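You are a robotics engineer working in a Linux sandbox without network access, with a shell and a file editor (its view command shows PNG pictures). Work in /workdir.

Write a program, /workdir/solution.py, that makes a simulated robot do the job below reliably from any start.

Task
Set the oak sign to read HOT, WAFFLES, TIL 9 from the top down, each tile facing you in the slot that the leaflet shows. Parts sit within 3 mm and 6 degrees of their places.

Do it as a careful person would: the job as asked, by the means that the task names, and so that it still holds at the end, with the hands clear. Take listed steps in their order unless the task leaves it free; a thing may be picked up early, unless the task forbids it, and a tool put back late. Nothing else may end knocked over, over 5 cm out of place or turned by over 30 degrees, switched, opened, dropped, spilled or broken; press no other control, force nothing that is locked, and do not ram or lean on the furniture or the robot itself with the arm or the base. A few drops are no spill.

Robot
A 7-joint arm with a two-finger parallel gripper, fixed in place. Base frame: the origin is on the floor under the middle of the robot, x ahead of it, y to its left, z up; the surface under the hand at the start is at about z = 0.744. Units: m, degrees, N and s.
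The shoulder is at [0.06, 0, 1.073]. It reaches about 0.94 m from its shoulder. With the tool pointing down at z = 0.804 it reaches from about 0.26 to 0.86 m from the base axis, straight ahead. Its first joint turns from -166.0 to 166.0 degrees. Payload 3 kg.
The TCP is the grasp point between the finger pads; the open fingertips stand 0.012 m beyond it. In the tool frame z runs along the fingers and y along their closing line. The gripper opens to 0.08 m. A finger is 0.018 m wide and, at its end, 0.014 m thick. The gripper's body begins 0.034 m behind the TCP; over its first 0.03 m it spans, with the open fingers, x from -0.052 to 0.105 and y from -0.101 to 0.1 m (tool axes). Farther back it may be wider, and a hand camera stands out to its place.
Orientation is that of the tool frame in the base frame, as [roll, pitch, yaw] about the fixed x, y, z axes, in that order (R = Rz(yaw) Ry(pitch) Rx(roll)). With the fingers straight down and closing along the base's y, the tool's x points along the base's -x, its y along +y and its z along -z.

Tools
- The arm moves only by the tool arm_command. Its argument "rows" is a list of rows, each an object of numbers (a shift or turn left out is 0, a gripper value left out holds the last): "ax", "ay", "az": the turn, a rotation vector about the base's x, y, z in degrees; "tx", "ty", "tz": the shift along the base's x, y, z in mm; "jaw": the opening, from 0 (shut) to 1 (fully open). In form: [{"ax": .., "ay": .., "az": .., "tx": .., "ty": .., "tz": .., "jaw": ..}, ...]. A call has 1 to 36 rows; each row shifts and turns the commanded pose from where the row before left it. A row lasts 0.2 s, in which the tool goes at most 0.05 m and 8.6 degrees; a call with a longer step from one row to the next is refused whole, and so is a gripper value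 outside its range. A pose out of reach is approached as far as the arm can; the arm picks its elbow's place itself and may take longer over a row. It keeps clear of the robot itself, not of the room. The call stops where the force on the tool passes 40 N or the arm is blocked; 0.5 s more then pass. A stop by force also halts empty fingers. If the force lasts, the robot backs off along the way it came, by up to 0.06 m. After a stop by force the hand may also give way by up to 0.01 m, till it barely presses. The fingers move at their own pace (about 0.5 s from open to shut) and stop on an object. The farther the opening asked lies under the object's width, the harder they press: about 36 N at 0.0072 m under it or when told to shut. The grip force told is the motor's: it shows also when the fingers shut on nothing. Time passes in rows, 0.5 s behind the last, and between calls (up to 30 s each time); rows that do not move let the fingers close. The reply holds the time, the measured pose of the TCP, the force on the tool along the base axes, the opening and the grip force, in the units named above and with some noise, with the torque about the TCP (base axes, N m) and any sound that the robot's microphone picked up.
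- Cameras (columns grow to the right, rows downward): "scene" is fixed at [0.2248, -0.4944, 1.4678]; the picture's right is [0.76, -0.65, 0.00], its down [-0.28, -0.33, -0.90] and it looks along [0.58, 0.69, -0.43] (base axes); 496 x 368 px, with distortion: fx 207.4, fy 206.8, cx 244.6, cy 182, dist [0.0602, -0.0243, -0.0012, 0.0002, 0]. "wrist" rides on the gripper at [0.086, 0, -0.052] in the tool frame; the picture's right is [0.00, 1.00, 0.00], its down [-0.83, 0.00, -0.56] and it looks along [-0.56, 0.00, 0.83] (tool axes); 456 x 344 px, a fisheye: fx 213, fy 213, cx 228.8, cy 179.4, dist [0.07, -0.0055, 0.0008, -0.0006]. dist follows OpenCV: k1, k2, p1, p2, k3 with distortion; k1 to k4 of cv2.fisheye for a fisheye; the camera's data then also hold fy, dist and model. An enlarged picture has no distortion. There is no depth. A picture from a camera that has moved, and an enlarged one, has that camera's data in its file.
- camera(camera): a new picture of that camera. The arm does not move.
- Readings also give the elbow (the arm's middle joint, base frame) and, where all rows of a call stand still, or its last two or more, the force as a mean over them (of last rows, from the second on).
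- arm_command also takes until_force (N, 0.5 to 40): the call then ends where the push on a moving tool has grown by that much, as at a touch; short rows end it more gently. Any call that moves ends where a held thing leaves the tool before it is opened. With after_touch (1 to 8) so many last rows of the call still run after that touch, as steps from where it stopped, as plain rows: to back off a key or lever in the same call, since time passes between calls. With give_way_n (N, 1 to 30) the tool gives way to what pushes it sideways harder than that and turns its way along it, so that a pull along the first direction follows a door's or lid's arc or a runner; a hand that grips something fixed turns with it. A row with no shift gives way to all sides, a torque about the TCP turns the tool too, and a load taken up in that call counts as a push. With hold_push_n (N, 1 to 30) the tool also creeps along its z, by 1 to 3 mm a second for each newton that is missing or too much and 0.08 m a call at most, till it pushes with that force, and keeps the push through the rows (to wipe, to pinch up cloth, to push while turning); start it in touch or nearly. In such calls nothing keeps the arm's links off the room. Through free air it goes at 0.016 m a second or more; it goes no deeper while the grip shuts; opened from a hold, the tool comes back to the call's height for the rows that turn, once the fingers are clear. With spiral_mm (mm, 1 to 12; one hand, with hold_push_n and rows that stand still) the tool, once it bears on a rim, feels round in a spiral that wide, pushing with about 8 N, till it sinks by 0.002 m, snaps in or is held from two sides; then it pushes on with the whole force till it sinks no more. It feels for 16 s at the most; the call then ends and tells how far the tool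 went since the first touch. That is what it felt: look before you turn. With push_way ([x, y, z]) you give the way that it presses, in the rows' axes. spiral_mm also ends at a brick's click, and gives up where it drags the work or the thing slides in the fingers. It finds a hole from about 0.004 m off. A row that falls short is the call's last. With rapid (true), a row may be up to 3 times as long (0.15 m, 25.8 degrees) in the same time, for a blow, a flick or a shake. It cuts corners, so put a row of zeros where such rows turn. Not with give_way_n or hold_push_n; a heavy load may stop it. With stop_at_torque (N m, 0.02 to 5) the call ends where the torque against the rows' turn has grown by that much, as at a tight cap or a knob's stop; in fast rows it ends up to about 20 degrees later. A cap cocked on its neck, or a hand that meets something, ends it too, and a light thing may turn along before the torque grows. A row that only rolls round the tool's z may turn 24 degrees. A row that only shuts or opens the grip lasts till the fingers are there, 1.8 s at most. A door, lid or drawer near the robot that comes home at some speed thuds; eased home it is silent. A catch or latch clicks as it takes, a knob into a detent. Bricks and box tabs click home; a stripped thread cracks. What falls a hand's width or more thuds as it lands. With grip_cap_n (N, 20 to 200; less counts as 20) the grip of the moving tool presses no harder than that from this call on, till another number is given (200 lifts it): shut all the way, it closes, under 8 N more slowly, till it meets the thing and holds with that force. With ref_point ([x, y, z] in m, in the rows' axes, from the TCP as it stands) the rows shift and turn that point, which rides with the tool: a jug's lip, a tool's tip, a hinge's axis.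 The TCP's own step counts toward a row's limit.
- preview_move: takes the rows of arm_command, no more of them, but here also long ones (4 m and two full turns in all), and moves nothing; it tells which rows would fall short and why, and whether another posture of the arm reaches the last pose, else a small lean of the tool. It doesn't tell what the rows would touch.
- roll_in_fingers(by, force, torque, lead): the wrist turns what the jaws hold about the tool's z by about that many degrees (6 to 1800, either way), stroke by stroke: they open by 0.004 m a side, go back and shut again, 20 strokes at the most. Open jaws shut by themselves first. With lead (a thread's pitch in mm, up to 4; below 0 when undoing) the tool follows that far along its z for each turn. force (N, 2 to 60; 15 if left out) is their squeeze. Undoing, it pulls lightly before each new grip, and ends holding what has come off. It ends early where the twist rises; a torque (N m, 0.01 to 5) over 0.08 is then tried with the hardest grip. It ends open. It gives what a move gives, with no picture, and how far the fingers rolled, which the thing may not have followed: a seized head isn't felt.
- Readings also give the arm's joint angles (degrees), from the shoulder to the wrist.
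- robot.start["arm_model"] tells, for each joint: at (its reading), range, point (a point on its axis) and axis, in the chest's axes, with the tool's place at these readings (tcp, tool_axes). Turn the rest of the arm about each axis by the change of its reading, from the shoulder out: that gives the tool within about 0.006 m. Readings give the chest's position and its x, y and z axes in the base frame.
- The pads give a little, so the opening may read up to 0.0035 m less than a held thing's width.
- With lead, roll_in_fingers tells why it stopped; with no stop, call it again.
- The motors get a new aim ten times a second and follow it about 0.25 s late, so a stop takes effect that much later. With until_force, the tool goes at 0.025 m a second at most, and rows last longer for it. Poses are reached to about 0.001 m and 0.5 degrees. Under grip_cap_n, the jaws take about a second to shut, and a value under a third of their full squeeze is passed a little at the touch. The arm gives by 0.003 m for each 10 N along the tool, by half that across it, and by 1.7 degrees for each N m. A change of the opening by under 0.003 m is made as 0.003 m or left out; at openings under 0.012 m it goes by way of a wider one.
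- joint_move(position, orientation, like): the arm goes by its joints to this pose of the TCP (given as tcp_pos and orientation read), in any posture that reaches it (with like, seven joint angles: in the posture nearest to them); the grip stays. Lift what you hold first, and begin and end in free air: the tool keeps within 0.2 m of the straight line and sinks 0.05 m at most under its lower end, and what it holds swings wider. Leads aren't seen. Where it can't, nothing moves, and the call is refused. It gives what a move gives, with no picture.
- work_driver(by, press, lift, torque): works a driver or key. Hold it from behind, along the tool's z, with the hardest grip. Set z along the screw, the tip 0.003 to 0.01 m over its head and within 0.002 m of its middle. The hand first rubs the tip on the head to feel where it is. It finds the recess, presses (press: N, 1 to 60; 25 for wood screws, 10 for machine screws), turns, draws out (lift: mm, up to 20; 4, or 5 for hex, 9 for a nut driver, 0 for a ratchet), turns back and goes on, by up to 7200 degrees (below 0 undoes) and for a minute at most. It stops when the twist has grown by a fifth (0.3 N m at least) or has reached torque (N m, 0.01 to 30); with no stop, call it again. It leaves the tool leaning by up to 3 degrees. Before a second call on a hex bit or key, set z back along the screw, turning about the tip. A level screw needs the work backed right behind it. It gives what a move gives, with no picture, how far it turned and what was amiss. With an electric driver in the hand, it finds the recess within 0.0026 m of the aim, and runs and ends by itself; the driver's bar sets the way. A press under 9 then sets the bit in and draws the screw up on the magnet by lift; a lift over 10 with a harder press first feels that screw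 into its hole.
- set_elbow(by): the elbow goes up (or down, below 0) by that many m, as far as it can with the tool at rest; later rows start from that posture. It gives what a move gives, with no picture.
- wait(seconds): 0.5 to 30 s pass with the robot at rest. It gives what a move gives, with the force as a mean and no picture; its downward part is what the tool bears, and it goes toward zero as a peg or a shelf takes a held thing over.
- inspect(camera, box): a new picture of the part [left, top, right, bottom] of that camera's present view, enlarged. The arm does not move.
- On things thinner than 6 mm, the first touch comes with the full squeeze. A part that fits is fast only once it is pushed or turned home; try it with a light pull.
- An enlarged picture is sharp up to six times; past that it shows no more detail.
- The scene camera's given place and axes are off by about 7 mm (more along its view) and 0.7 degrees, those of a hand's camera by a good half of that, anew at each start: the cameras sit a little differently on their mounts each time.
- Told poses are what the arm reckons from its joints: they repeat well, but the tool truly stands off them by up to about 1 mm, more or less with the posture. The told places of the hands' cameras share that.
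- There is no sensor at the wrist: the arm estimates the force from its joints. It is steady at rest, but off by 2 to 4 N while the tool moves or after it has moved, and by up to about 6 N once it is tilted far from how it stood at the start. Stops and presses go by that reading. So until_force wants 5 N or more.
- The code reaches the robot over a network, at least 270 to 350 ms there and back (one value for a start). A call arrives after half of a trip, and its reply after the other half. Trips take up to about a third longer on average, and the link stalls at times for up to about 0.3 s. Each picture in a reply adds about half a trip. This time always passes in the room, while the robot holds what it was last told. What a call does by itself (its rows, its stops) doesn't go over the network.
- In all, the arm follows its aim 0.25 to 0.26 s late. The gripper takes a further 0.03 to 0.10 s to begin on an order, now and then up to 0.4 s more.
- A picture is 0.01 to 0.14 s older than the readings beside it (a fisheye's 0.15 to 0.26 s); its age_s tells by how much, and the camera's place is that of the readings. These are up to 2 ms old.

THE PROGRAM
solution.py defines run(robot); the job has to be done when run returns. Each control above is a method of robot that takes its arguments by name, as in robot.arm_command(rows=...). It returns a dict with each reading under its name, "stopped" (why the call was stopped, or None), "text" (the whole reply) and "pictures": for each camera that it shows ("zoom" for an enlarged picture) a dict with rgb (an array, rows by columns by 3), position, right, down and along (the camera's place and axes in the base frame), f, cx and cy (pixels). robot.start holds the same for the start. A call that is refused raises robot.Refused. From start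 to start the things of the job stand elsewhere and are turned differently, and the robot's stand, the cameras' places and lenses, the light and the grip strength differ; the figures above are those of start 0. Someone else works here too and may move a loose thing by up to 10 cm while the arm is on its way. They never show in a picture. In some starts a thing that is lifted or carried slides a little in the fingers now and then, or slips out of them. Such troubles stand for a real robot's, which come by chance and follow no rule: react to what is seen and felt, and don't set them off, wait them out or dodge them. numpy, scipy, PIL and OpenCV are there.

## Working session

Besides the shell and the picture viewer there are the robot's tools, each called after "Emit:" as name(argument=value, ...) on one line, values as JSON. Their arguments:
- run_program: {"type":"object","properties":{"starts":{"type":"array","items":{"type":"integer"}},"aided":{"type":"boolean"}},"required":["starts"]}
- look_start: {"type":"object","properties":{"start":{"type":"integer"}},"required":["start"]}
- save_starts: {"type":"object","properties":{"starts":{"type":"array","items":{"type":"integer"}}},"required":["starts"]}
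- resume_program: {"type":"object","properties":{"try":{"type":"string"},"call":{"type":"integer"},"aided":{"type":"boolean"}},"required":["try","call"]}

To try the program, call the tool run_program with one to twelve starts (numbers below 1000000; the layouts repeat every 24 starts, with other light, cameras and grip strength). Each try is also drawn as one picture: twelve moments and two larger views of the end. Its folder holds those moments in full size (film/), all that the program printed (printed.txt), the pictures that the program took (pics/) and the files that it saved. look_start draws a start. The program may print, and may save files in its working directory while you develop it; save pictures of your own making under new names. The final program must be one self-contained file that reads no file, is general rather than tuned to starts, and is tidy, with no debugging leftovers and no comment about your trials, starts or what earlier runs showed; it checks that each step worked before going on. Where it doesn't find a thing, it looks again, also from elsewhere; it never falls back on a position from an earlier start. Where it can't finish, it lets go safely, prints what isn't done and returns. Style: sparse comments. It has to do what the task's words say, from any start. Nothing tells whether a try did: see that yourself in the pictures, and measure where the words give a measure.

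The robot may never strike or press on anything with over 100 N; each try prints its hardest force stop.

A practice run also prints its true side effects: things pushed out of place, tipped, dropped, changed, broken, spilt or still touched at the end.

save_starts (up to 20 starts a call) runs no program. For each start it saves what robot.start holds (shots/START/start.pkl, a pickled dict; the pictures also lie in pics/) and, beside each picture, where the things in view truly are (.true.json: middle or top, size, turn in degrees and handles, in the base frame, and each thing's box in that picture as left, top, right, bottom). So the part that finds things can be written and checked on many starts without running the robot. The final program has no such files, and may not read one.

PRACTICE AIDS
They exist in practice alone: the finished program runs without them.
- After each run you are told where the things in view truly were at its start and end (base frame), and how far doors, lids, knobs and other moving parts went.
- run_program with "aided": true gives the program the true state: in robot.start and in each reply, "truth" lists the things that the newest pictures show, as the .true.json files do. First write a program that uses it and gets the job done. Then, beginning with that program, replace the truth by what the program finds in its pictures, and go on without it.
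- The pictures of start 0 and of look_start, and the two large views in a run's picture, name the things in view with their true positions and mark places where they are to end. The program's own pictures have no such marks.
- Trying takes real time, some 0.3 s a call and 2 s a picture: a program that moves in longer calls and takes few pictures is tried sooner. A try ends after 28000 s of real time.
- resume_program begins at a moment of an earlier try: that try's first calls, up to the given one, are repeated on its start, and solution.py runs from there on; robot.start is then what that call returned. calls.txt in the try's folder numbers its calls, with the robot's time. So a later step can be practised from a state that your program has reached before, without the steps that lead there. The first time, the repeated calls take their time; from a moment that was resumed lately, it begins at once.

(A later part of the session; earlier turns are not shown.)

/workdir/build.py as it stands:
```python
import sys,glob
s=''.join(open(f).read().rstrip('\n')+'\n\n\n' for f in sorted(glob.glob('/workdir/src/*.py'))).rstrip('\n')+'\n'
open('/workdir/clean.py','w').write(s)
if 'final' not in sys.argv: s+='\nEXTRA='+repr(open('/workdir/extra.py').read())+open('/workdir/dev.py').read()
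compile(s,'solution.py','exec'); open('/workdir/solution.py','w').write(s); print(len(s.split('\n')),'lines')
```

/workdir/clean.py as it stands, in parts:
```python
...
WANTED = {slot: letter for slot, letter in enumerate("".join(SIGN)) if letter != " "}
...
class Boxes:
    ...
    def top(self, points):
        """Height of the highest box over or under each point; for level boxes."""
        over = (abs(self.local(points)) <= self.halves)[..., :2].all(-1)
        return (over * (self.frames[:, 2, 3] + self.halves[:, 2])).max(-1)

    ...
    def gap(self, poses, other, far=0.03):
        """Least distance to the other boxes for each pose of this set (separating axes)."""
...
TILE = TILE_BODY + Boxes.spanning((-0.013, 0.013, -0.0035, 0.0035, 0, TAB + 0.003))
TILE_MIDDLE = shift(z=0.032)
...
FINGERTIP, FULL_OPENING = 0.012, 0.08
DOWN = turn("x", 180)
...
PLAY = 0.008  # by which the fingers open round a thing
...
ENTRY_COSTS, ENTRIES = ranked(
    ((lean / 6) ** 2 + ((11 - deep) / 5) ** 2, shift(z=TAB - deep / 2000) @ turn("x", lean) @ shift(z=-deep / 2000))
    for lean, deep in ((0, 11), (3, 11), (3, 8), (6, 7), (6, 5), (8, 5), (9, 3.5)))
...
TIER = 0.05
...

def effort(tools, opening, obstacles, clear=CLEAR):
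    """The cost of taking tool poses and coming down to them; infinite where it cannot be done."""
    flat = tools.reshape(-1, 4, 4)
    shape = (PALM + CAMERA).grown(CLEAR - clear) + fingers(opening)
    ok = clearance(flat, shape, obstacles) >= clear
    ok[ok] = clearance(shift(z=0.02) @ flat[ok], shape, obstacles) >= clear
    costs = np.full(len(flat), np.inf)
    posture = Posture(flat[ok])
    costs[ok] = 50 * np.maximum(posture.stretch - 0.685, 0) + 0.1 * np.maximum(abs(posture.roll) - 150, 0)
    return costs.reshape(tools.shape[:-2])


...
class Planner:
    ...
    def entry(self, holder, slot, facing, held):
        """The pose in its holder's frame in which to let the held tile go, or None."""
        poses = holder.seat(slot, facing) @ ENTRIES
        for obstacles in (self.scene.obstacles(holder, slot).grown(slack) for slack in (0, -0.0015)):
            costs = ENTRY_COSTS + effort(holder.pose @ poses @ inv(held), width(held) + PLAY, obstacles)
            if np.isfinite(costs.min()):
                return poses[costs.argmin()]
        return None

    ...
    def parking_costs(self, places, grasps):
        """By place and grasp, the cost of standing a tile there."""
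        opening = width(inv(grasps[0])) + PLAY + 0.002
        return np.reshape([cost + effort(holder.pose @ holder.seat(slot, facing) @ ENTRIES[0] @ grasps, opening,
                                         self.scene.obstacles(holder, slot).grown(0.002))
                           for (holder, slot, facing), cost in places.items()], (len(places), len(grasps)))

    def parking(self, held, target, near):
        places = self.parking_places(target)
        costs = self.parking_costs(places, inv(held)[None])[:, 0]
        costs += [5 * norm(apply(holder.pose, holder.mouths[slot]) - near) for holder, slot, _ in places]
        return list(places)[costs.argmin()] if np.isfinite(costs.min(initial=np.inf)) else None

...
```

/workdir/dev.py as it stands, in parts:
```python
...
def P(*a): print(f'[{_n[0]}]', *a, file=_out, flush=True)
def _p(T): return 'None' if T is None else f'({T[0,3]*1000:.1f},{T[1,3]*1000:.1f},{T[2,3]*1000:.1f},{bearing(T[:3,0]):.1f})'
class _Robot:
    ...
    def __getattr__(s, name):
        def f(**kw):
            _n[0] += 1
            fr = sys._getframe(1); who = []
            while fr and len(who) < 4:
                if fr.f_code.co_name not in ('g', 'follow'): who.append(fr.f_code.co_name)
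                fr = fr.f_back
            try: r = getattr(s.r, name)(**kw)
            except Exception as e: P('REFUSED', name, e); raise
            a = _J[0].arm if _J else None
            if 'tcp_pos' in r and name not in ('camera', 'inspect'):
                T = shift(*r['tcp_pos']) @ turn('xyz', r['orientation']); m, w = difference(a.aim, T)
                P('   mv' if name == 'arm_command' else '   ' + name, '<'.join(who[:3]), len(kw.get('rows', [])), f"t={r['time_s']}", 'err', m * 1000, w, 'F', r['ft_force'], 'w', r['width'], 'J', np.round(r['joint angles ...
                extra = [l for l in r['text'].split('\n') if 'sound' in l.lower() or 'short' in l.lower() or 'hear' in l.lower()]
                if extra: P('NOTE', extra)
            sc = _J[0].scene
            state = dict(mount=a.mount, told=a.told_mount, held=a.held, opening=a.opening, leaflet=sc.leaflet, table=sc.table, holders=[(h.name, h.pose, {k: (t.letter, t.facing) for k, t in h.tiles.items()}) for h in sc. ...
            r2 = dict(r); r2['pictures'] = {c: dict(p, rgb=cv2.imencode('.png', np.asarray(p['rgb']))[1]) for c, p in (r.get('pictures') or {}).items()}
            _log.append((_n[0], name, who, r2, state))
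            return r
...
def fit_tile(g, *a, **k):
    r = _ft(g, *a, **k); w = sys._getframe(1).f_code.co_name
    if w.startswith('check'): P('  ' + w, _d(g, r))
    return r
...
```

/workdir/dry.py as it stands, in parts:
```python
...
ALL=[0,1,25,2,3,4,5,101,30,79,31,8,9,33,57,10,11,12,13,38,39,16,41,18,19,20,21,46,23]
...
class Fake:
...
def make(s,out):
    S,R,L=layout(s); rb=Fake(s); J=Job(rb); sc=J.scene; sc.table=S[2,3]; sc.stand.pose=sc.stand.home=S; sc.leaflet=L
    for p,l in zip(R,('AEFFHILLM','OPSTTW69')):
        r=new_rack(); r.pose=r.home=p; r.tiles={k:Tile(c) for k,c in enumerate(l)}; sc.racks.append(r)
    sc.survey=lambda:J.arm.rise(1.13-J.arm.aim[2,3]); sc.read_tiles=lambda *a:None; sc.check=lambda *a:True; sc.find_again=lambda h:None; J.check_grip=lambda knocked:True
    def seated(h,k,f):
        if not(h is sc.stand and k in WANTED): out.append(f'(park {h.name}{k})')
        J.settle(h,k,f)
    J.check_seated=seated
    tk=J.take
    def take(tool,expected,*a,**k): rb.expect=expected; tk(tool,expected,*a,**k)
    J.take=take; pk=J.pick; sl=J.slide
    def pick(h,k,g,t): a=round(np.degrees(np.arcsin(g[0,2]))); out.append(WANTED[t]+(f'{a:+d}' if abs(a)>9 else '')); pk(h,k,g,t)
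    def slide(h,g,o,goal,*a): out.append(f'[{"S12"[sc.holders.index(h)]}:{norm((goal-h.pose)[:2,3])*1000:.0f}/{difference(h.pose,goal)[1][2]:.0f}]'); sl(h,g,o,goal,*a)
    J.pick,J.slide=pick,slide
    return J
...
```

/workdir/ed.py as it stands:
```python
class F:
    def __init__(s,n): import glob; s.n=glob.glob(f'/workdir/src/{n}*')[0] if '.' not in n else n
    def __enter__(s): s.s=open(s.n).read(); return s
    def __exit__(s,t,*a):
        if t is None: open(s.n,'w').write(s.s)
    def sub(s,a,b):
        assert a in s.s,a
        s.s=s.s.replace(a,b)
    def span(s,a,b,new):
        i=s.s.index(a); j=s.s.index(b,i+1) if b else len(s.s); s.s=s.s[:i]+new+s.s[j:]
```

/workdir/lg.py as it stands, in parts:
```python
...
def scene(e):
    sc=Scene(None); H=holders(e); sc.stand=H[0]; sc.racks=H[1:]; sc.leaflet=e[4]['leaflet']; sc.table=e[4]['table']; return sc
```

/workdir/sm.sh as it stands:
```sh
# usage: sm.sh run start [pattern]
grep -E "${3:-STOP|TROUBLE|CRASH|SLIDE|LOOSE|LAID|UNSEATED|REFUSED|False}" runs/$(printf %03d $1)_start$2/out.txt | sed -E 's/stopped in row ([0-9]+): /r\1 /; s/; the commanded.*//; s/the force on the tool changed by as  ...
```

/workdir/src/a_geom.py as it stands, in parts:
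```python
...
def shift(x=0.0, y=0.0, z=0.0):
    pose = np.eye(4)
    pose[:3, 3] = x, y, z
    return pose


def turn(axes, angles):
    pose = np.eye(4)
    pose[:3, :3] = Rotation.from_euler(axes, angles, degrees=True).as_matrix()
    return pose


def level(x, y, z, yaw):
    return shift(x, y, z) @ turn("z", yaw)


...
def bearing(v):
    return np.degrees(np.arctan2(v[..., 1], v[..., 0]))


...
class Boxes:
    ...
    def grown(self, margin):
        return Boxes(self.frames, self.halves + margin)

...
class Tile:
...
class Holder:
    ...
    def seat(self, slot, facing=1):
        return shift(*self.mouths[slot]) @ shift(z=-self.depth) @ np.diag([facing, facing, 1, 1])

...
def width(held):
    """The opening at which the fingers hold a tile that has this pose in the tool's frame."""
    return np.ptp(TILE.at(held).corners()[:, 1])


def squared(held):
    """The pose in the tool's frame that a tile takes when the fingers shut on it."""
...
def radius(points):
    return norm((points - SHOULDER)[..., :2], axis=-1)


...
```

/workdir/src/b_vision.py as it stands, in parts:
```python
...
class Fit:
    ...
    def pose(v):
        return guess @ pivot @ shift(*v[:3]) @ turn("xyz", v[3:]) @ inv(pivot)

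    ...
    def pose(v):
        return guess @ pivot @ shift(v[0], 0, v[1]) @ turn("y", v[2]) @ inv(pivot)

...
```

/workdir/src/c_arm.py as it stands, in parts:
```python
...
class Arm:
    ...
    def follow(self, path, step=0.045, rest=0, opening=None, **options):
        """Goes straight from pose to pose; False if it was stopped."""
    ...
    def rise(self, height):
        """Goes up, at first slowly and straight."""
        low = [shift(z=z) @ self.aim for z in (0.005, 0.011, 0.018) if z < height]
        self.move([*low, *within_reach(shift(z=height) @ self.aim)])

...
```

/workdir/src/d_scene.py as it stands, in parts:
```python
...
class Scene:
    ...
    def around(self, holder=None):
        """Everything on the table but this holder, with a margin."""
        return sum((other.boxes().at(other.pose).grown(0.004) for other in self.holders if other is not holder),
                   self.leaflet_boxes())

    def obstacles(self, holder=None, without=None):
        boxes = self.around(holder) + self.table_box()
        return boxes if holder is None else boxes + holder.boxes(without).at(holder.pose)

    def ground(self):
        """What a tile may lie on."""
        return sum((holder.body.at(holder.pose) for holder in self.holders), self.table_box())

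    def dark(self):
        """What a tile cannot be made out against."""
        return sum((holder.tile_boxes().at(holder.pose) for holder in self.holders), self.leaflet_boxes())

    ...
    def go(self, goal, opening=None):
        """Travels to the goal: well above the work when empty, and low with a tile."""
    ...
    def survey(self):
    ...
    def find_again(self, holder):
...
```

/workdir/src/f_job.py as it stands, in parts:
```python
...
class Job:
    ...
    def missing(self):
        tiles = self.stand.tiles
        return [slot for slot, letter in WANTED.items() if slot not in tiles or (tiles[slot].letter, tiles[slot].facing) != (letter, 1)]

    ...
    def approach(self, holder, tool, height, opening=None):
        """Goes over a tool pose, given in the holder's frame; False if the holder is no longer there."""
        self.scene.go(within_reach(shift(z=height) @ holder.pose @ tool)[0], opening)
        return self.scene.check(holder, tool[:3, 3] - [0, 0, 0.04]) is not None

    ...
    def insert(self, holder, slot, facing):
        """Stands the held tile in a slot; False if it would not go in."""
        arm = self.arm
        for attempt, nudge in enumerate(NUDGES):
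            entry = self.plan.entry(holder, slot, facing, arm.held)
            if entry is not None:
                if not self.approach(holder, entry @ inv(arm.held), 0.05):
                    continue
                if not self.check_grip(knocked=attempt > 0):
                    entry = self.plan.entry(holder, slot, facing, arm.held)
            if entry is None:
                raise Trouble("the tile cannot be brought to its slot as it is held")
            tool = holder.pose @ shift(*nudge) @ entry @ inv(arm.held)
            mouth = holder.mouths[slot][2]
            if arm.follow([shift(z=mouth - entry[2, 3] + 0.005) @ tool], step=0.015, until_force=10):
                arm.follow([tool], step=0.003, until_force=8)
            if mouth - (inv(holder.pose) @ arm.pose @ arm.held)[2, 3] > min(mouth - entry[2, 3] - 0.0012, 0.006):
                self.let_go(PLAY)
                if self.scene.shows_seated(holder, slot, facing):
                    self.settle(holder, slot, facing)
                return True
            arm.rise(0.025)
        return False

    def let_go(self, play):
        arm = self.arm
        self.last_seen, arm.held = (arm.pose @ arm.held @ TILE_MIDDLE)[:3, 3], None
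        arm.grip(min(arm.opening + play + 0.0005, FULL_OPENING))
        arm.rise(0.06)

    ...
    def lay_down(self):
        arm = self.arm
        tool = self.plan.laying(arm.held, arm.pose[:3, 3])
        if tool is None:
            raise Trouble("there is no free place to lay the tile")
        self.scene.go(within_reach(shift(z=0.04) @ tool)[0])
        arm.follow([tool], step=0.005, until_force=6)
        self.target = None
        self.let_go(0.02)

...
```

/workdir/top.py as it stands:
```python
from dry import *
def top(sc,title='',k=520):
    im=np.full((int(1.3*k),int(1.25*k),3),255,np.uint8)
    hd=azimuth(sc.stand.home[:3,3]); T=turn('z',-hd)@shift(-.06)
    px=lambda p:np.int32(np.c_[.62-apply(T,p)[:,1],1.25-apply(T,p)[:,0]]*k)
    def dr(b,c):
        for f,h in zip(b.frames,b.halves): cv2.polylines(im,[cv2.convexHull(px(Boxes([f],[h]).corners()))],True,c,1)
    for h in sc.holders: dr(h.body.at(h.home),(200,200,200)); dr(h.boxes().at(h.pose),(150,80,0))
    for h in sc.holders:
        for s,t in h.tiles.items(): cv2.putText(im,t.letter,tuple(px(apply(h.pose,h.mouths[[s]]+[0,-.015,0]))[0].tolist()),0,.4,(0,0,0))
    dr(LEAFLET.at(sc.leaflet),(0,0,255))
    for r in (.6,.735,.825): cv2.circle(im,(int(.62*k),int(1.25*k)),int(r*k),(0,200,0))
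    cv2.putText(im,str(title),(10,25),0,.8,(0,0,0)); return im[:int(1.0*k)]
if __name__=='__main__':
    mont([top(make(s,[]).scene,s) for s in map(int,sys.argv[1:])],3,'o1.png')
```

```bash
cd /workdir && python - <<'E'
from ed import F
with F('e') as f:
    f.sub('''def effort(tools,''','''def by_faces(held):
    return width(held) < 0.02


def release_opening(held):
    return width(held) + (PLAY if by_faces(held) else PLAY / 2)


def effort(tools,''')
    f.sub("@ inv(held), width(held) + PLAY, obstacles)","@ inv(held), release_opening(held), obstacles)")
    f.span("        opening = width(inv(grasps[0])) + PLAY","    def parking(self",'''        opening, slack = release_opening(inv(grasps[0])), 0.002 if by_faces(inv(grasps[0])) else -0.001
        return np.reshape([cost + effort(holder.pose @ holder.seat(slot, facing) @ ENTRIES[0] @ grasps, opening,
                                         self.scene.obstacles(holder, slot).grown(slack))
                           for (holder, slot, facing), cost in places.items()], (len(places), len(grasps)))

''')
with F('f') as f:
    f.sub("self.let_go(PLAY)","self.let_go(release_opening(arm.held))")
    f.sub("def let_go(self, play):","def let_go(self, opening):")
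    f.sub("min(arm.opening + play + 0.0005, FULL_OPENING)","min(opening, FULL_OPENING)")
    f.sub("self.let_go(0.02)","self.let_go(arm.opening + 0.02)")
with F('dry.py') as f:
    f.span("    def seated(h,k,f):","    tk=J.take","""    def seated(h,k,f):
        if not(h is sc.stand and k in WANTED): out.append(f'(park {h.name}{k})')
        return True
    sc.shows_seated=seated; J.arm.raise_elbow=lambda f:None
""")
with F('dev.py') as f:
    f.sub("if w.startswith('check'): P","if w.startswith(('check', 'stands')): P")
    f.sub("'hear' in l.lower()]","'hear' in l.lower() or 'leant' in l]")
open('extra.py','w').write('''
def _truth():
    t = [t for t in _log[-1][3]['truth'] if 'stand' in t['name']][0]; return np.array(t['centre'][:2]) * 1000, t['yaw']
def _work(J):
    sc, arm, st = J.scene, J.arm, J.stand
    sc.survey(); home = st.pose
    s = -np.sign(home[:2, 0] @ home[:2, 3])
    for cap, step, x, move in ((200, .006, .1, shift(s * .03)), (200, .015, .1, shift()), (200, .03, .1, shift(s * .03)), (28, .015, .1, shift()),
                               (200, .012, .13, shift(-s * .07) @ turn('z', -12) @ shift(s * .07)), (200, .012, .066, shift())):
        goal = home @ move
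        G = np.array([shift(s * x, 0.05, 0.084) @ shift(z=FINGERTIP) @ turn('z', side) @ DOWN for side in (0, 180)])
        grip = G[effort(st.pose @ G, .058, sc.around(st)).argmin()]
        try:
            J.approach(st, grip, .075, .058); p0 = st.pose
            J.take(st.pose @ grip, TIER, cap=cap); P('GRIP', arm.reading['grasp_force'])
            arm.follow([goal @ grip], step=step); P('TORQUE', arm.reading['wrist_torque'], arm.reading['grasp_force'])
            arm.grip(.058); arm.rise(.06); sc.find_again(st)
            P('SLIDE', cap, step, 'asked', _p(inv(p0) @ goal), 'got', _p(inv(p0) @ st.pose), 'est', _p(st.pose), _truth())
        except Trouble as e: P('TROUBLE', e)
Job.work = _work; Job.missing = lambda s: []
''')
open('dry2.py','w').write('''from dry import *
class Done(Exception): pass
def trial(s,seed):
    rng=np.random.default_rng(seed); out=[]; J=make(s,out); sc=J.scene; clean.print=lambda *a:out.append(a[0][:50]) if a[0][:50] not in out else None
    sc.survey(); n=rng.integers(1,15); W={}
    while not(J.tile and len(J.missing())<=n):
        if not J.step(): return
    for _ in range(999):
        p=J.arm.pose[:3,3]+rng.normal(0,.07,3); p[2]=sc.ground().top(p)+.0035; T=level(*p,rng.uniform(0,360))@turn('x',90)@inv(TILE_MIDDLE)
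        if TILE.gap(T[None],sc.ground().grown(-.001)+sc.dark().grown(-.001))[0]>0: break
    W['p']=T; out.clear(); letter=J.tile.letter; J.arm.held=None; J.arm.rise(.1); sc.find_loose_tile=lambda near:W['p']
    out.append(f'r={radius(p):.2f} z={(p[2]-sc.table)*1e3:.0f}')
    lg=J.plan.loose_grasp
    def g(p,f):
        r=lg(p,f)
        if r: q=inv(p)@r[0]; out.append('xyz'[abs(q[:3,1]).argmax()]+f'{np.degrees(np.arcsin(-q[2,2])):.0f}')
        return r
    J.plan.loose_grasp=g; go=J.let_go; tk=J.take
    def take(tool,e,*a,**k): tk(tool,min((.007,.0376,.059,.05),key=lambda w:abs(w-e)) if 'slack' not in k else width(squared(inv(tool)@W['p'])),*a,**k)
    def let(o):
        T=J.arm.pose@J.arm.held@TILE_MIDDLE; W['p']=level(*T[:2,3],sc.table+.0035,bearing(T[:3,2])+90)@turn('x',90)@inv(TILE_MIDDLE); go(o)
    def rd(h,f=None):
        for k,t in h.tiles.items():
            if t.letter=='?': h.tiles[k]=Tile(letter,int(rng.choice([1,-1])))
    J.let_go=let; sc.read_tiles=rd; J.take=take; t=time.time(); m=len(J.missing())
    for _ in range(30):
        try: J.step()
        except Trouble as e: clean.print(str(e))
        if len(J.missing())<m or 'dropped' in out[-1]: break
    print(s,seed,'left',n,' '.join(out),f'cpu {time.time()-t:.0f}',flush=True)
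if __name__=='__main__':
    k=int(sys.argv[1])
    for s in ALL:
        if s!=79: trial(s,1000*k+s)
''')
E
python build.py && (OMP_NUM_THREADS=1 nohup python dry2.py 1 > d1.txt 2>&1 & OMP_NUM_THREADS=1 nohup python dry2.py 2 > d2.txt 2>&1 &) ; sleep 20; cat d1.txt
```

```text
1822 lines
0 1000 left 3 r=0.71 z=23 x-47 x37 (park stand6) I cpu 4
1 1001 left 13 r=0.64 z=22 A dropped O could not be picked up. cpu 1
```

Emit:
run_program(starts=[16,46,23], aided=true)

```text
start 16: the program ran to its end; ended at 151 s after 75 calls; force stops 1, the hardest at 40 N; side effects: none; picture: runs/017_start16/film.png
truly, at the start (base frame, m): oak sign stand middle [0.586, 0.588, 0.796], turned 46.0 degrees; letter a tile middle [0.679, 0.252, 0.779], turned 104.0 degrees; letter e tile middle [0.665, 0.307, 0.779], turned 104.0 degrees; letter f tile middle [0.652, 0.361, 0.779], turned 104.0 degrees; letter f tile middle [0.747, 0.269, 0.779], turned 104.0 degrees; letter h tile middle [0.733, 0.324, 0.779], turned 104.0 degrees; letter i tile middle [0.72, 0.378, 0.779], turned 104.0 degrees; letter l tile middle [0.815, 0.286, 0.779], turned 104.0 degrees; letter l tile middle [0.801, 0.34, 0.779], turned 104.0 degrees; letter o tile middle [0.328, 0.645, 0.779], turned 130.0 degrees; letter s tile middle [0.257, 0.731, 0.779], turned 130.0 degrees; letter t tile middle [0.382, 0.69, 0.779], turned 130.0 degrees; letter t tile middle [0.346, 0.733, 0.779], turned 130.0 degrees; letter w tile middle [0.311, 0.776, 0.779], turned 130.0 degrees; number nine tile middle [0.4, 0.778, 0.779], turned 130.0 degrees; waffle sign leaflet middle [0.216, 0.453, 0.877], turned 144.0 degrees
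truly, at the end (base frame, m): oak sign stand middle [0.582, 0.585, 0.796], turned 43.0 degrees; letter a tile middle [0.679, 0.252, 0.779], turned 104.0 degrees; letter e tile middle [0.665, 0.307, 0.779], turned 104.0 degrees; letter f tile middle [0.652, 0.361, 0.779], turned 104.0 degrees; letter f tile middle [0.747, 0.269, 0.779], turned 104.0 degrees; letter h tile middle [0.733, 0.324, 0.779], turned 104.0 degrees; letter i tile middle [0.72, 0.378, 0.779], turned 104.0 degrees; letter l tile middle [0.815, 0.286, 0.779], turned 104.0 degrees; letter l tile middle [0.801, 0.34, 0.779], turned 104.0 degrees; letter o tile middle [0.328, 0.645, 0.779], turned 130.0 degrees; letter s tile middle [0.257, 0.731, 0.779], turned 130.0 degrees; letter t tile middle [0.382, 0.69, 0.779], turned 130.0 degrees; letter t tile middle [0.346, 0.733, 0.779], turned 130.0 degrees; letter w tile middle [0.311, 0.776, 0.779], turned 130.0 degrees; number nine tile middle [0.4, 0.778, 0.779], turned 130.0 degrees; number six tile middle [0.436, 0.735, 0.779], turned 130.0 degrees

start 46: the program ran to its end; ended at 151 s after 74 calls; force stops 1, the hardest at 40 N; side effects: none; picture: runs/017_start46/film.png
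truly, at the start (base frame, m): oak sign stand middle [0.801, -0.136, 0.784], turned -15.0 degrees; letter a tile middle [0.461, -0.478, 0.767], turned 49.0 degrees; letter e tile middle [0.498, -0.436, 0.767], turned 49.0 degrees; letter f tile middle [0.535, -0.394, 0.767], turned 49.0 degrees; letter f tile middle [0.514, -0.524, 0.767], turned 49.0 degrees; letter h tile middle [0.551, -0.482, 0.767], turned 49.0 degrees; letter i tile middle [0.588, -0.44, 0.767], turned 49.0 degrees; letter l tile middle [0.566, -0.571, 0.767], turned 49.0 degrees; letter l tile middle [0.603, -0.529, 0.767], turned 49.0 degrees; letter o tile middle [0.704, 0.042, 0.767], turned 101.0 degrees; letter s tile middle [0.683, 0.152, 0.767], turned 101.0 degrees; letter t tile middle [0.772, 0.055, 0.767], turned 101.0 degrees; letter t tile middle [0.762, 0.11, 0.767], turned 101.0 degrees; letter w tile middle [0.752, 0.165, 0.767], turned 101.0 degrees; number nine tile middle [0.831, 0.123, 0.767], turned 101.0 degrees; waffle sign leaflet middle [0.435, 0.062, 0.864], turned 73.0 degrees
truly, at the end (base frame, m): oak sign stand middle [0.796, -0.134, 0.784], turned -18.0 degrees; letter a tile middle [0.461, -0.478, 0.767], turned 49.0 degrees; letter e tile middle [0.498, -0.436, 0.767], turned 49.0 degrees; letter f tile middle [0.535, -0.394, 0.767], turned 49.0 degrees; letter f tile middle [0.514, -0.524, 0.767], turned 49.0 degrees; letter h tile middle [0.551, -0.482, 0.767], turned 49.0 degrees; letter i tile middle [0.588, -0.44, 0.767], turned 49.0 degrees; letter l tile middle [0.566, -0.571, 0.767], turned 49.0 degrees; letter l tile middle [0.603, -0.529, 0.767], turned 49.0 degrees; letter o tile middle [0.708, 0.048, 0.767], turned 101.0 degrees; letter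 s tile middle [0.688, 0.158, 0.767], turned 101.0 degrees; letter t tile middle [0.777, 0.061, 0.767], turned 101.0 degrees; letter t tile middle [0.767, 0.116, 0.767], turned 101.0 degrees; letter w tile middle [0.756, 0.171, 0.767], turned 101.0 degrees; number nine tile middle [0.836, 0.129, 0.767], turned 101.0 degrees; number six tile middle [0.846, 0.074, 0.767], turned 101.0 degrees

start 23: the program ran to its end; ended at 154 s after 76 calls; force stops 0; side effects: none; picture: runs/017_start23/film.png
truly, at the start (base frame, m): oak sign stand middle [0.817, -0.025, 0.798], turned 5.0 degrees; letter a tile middle [0.572, -0.319, 0.781], turned 87.0 degrees; letter e tile middle [0.575, -0.263, 0.781], turned 87.0 degrees; letter f tile middle [0.578, -0.207, 0.781], turned 87.0 degrees; letter f tile middle [0.642, -0.323, 0.781], turned 87.0 degrees; letter h tile middle [0.645, -0.267, 0.781], turned 87.0 degrees; letter i tile middle [0.648, -0.211, 0.781], turned 87.0 degrees; letter l tile middle [0.711, -0.327, 0.781], turned 87.0 degrees; letter l tile middle [0.715, -0.272, 0.781], turned 87.0 degrees; letter o tile middle [0.58, 0.139, 0.781], turned 78.0 degrees; letter s tile middle [0.603, 0.249, 0.781], turned 78.0 degrees; letter t tile middle [0.649, 0.125, 0.781], turned 78.0 degrees; letter t tile middle [0.66, 0.18, 0.781], turned 78.0 degrees; letter w tile middle [0.671, 0.235, 0.781], turned 78.0 degrees; number nine tile middle [0.729, 0.166, 0.781], turned 78.0 degrees; waffle sign leaflet middle [0.393, 0.229, 0.878], turned 89.0 degrees
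truly, at the end (base frame, m): oak sign stand middle [0.813, -0.024, 0.798], turned 3.0 degrees; letter a tile middle [0.572, -0.319, 0.781], turned 87.0 degrees; letter e tile middle [0.575, -0.263, 0.781], turned 87.0 degrees; letter f tile middle [0.578, -0.207, 0.781], turned 87.0 degrees; letter f tile middle [0.642, -0.323, 0.781], turned 87.0 degrees; letter h tile middle [0.645, -0.267, 0.781], turned 87.0 degrees; letter i tile middle [0.648, -0.211, 0.781], turned 87.0 degrees; letter l tile middle [0.711, -0.327, 0.781], turned 87.0 degrees; letter l tile middle [0.715, -0.272, 0.781], turned 87.0 degrees; letter o tile middle [0.58, 0.139, 0.781], turned 78.0 degrees; letter s tile middle [0.603, 0.249, 0.781], turned 78.0 degrees; letter t tile middle [0.649, 0.125, 0.781], turned 78.0 degrees; letter t tile middle [0.66, 0.18, 0.781], turned 78.0 degrees; letter w tile middle [0.671, 0.235, 0.781], turned 78.0 degrees; number nine tile middle [0.729, 0.166, 0.781], turned 78.0 degrees; number six tile middle [0.717, 0.111, 0.781], turned 78.0 degrees
```

```bash
cd /workdir && R=$(ls runs | tail -1 | cut -c1-3); for s in 16 46 23; do echo == $s; sh sm.sh $((10#$R)) $s "SLIDE|GRIP|TORQUE|STOP|TROUBLE|CRASH|mv _work" | sed -E 's/J \[[^]]*\]//; s/ t=.* F/ F/; s/^\[[0-9]*\]//' | tr '\n' ' ' | sed 's/ GRIP/\nGRIP/g'; echo; done; cat d1.txt d2.txt
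```

```text
== 16

GRIP 43.1  mv _work<run<run 6 F [6.4, 7.8, -0.8] w 0.05    TORQUE [0.3, 0.01, 0.67] 43.0  SLIDE 200 0.006 asked (-29.9,0.6,-0.0,0.0) got (-22.1,1.1,-0.4,0.2) est (570.3,573.0,743.6,45.9) (array([571., 573.]), 46.0) 
GRIP 43.2  mv _work<run<run 2 F [-12.8, -10.2, 3.1] w 0.05    TORQUE [0.21, -0.62, -0.46] 43.4  SLIDE 200 0.015 asked (22.6,0.2,-0.0,-0.2) got (12.7,0.7,-0.5,-0.5) est (578.9,581.8,743.5,45.4) (array([579., 581.]), 46.0) 
GRIP 43.1  mv _work<run<run 1 F [5.4, 6.7, -0.7] w 0.05    TORQUE [0.13, 0.39, 0.56] 42.7  SLIDE 200 0.03 asked (-19.7,-0.1,-0.0,0.3) got (-14.0,0.8,-0.4,0.6) est (568.6,571.7,743.7,46.0) (array([569., 571.]), 46.0) 
GRIP 26.4  mv _work<run<run 2 F [-5.6, -4.3, 0.6] w 0.05    TORQUE [0.14, -0.17, -0.11] 26.2  SLIDE 28 0.015 asked (24.7,-0.0,-0.1,-0.3) got (10.6,0.4,-0.4,-0.6) est (576.1,578.7,743.6,45.5) (array([576., 578.]), 46.0) 
GRIP 42.6  mv _work<run<run 5 F [1.2, 0.4, 0.4] w 0.0503  STOP r5 the force on the tool passed its limit at 40 N   TORQUE [0.21, 0.12, 0.13] 43.0  SLIDE 200 0.012 asked (15.5,15.2,-0.0,-11.7) got (7.1,14.0,-0.4,-6.7) est (571.7,592.9,743.6,38.8) (array([572., 592.]), 39.0) 
GRIP 43.0  mv _work<run<run 2 F [-8.3, 1.3, 0.0] w 0.0504    TORQUE [-0.11, -0.1, -0.46] 43.0  SLIDE 200 0.012 asked (8.9,-11.7,0.1,7.0) got (3.9,-11.8,-0.4,4.3) est (582.2,585.4,743.6,43.1) (array([582., 585.]), 43.0) 
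== 46

GRIP 35.1  mv _work<run<run 6 F [11.9, -2.8, 1.2] w 0.0499    TORQUE [0.2, 0.06, 0.54] 35.2  SLIDE 200 0.006 asked (-30.2,0.3,0.0,0.0) got (-21.3,1.4,-0.2,0.4) est (780.9,-129.4,731.0,-15.0) (array([ 781., -129.]), -15.0) 
GRIP 34.7  mv _work<run<run 2 F [-1.4, -4.0, 0.1] w 0.0499  STOP r2 the force on the tool passed its limit at 40 N   TORQUE [0.59, -0.46, -0.34] 35.0  SLIDE 200 0.015 asked (20.9,-0.8,-0.0,-0.4) got (3.8,0.8,-0.4,-0.4) est (784.8,-130.1,730.9,-15.4) (array([ 785., -130.]), -15.0) 
GRIP 35.0  mv _work<run<run 1 F [9.3, -1.5, -0.2] w 0.0499    TORQUE [-0.46, -0.07, -0.01] 34.8  SLIDE 200 0.03 asked (-12.7,-1.0,0.0,-0.1) got (-7.0,0.7,-0.3,0.5) est (777.8,-128.0,730.9,-14.8) (array([ 778., -128.]), -15.0) 
GRIP 27.1  mv _work<run<run 2 F [-15.1, 8.7, 6.2] w 0.0499    TORQUE [0.15, -0.36, -0.15] 26.3  SLIDE 28 0.015 asked (24.3,-1.3,-0.0,-0.7) got (11.3,0.1,-0.4,-0.7) est (788.6,-131.4,730.9,-15.4) (array([ 789., -131.]), -15.0) 
GRIP 34.7  mv _work<run<run 5 F [-7.0, 0.1, -0.1] w 0.0506    TORQUE [-0.14, -0.03, 0.26] 34.8  SLIDE 200 0.012 asked (14.5,13.8,0.0,-12.0) got (8.2,20.6,-0.4,-9.6) est (801.9,-114.1,730.8,-25.1) (array([ 802., -114.]), -25.0) 
GRIP 35.3  mv _work<run<run 3 F [-2.4, 6.8, 0.5] w 0.0506    TORQUE [0.35, 0.05, -0.23] 35.3  SLIDE 200 0.012 asked (8.2,-19.9,0.0,9.6) got (2.8,-20.1,-0.3,7.2) est (795.8,-133.9,730.9,-17.8) (array([ 796., -134.]), -18.0) 
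== 23

GRIP 33.5  mv _work<run<run 5 F [9.7, 1.0, -1.0] w 0.0499    TORQUE [-0.6, -0.15, -0.15] 32.7  SLIDE 200 0.006 asked (-29.6,0.9,-0.0,0.0) got (-19.1,4.6,-0.3,0.3) est (797.1,-22.7,744.5,5.0) (array([797., -23.]), 5.0) 
GRIP 32.9  mv _work<run<run 2 F [-9.7, 1.5, -4.3] w 0.0499    TORQUE [-0.02, -0.35, -0.23] 33.4  SLIDE 200 0.015 asked (20.3,-2.3,0.0,-0.3) got (10.6,0.2,-0.3,-0.3) est (807.0,-23.1,744.5,4.7) (array([807., -23.]), 5.0) 
GRIP 33.1  mv _work<run<run 1 F [8.9, 1.9, 0.6] w 0.0499    TORQUE [-0.3, -0.18, 0.08] 32.9  SLIDE 200 0.03 asked (-19.6,-1.3,0.0,0.0) got (-12.8,2.1,-0.4,0.5) est (793.4,-23.2,744.4,5.2) (array([794., -24.]), 5.0) 
GRIP 26.7  mv _work<run<run 2 F [-12.9, 1.0, 2.8] w 0.0499    TORQUE [-0.03, -0.05, -0.01] 26.3  SLIDE 28 0.015 asked (23.7,-2.1,0.1,-0.5) got (10.7,0.4,-0.4,-0.5) est (803.7,-23.5,744.3,4.7) (array([804., -24.]), 5.0) 
GRIP 33.0  mv _work<run<run 5 F [-11.1, -1.2, 0.7] w 0.0506    TORQUE [-0.16, -0.4, 0.14] 32.8  SLIDE 200 0.012 asked (14.8,13.6,0.1,-12.0) got (9.6,21.1,-0.1,-9.6) est (811.5,-3.0,744.6,-4.9) (array([811., -3.]), -5.0) 
GRIP 33.1  mv _work<run<run 3 F [-4.4, 8.0, 0.3] w 0.0506    TORQUE [0.02, -0.17, -0.22] 33.2  SLIDE 200 0.012 asked (7.5,-20.2,0.1,9.6) got (2.9,-19.4,-0.3,7.2) est (812.3,-23.6,744.4,2.3) (array([813., -24.]), 3.0) 
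0 1000 left 3 r=0.71 z=23 x-47 x37 (park stand6) I cpu 4
1 1001 left 13 r=0.64 z=22 A dropped O could not be picked up. cpu 1
25 1025 left 11 r=0.74 z=22 z0 x37 (park stand6) A cpu 3
2 1002 left 9 r=0.49 z=3 x47 (park stand0) A cpu 2
3 1003 left 5 r=0.57 z=3 z-0 x37 (park rack0) F cpu 5
4 1004 left 11 r=0.79 z=22 x-15 x-15 x-15 A dropped A could not be picked up. cpu 5
5 1005 left 7 r=0.67 z=22 A dropped S could not be picked up. cpu 1
101 1101 left 4 r=0.68 z=22 z-0 z-0 z-0 x37 (park stand6) 9 cpu 19
30 1030 left 6 r=0.72 z=22 A dropped E could not be picked up. cpu 1
31 1031 left 13 r=0.72 z=3 z-0 x37 (park stand0) O cpu 4
8 1008 left 5 r=0.62 z=3 z0 z-0 x37 (park stand6) S cpu 8
9 1009 left 11 r=0.83 z=3 A dropped A could not be picked up. cpu 1
33 1033 left 9 r=0.68 z=3 z0 x37 (park stand6) W cpu 4
57 1057 left 12 r=0.38 z=22 x0 x0 x-15 x37 (park stand5) T cpu 11
10 1010 left 10 r=0.76 z=22 z-0 x37 (park stand0) W cpu 4
0 2000 left 4 r=0.82 z=3 x14 x37 (park stand6) L cpu 4
1 2001 left 1 r=0.40 z=3 z-0 z0 z0 x-27 z-0 x0 z-0 x37 (park stand6) 9 cpu 22
25 2025 left 7 r=0.57 z=3 z-0 z-0 x37 (park stand6) L cpu 7
2 2002 left 12 r=0.47 z=3 x47 (park stand0) O cpu 2
3 2003 left 12 r=0.66 z=22 z0 x47 (park stand0) O cpu 4
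4 2004 left 10 r=0.76 z=3 z-0 z0 z0 z0 z0 z0 z0 z0 z-0 A dropped E could not be picked up. cpu 21
5 2005 left 5 r=0.74 z=22 x37 (park stand6) W cpu 3
101 2101 left 6 r=0.56 z=3 A dropped E could not be picked up. cpu 2
30 2030 left 1 r=0.76 z=22 z-0 x37 (park stand6) I cpu 6
31 2031 left 9 r=0.83 z=3 x-15 x37 (park stand0) F cpu 5
8 2008 left 10 r=0.63 z=3 x0 x37 (park stand6) F cpu 4
9 2009 left 13 r=0.78 z=3 x-15 x-15 x37 (park stand0) H cpu 7
33 2033 left 13 r=0.84 z=3 A dropped T could not be picked up. cpu 0
```

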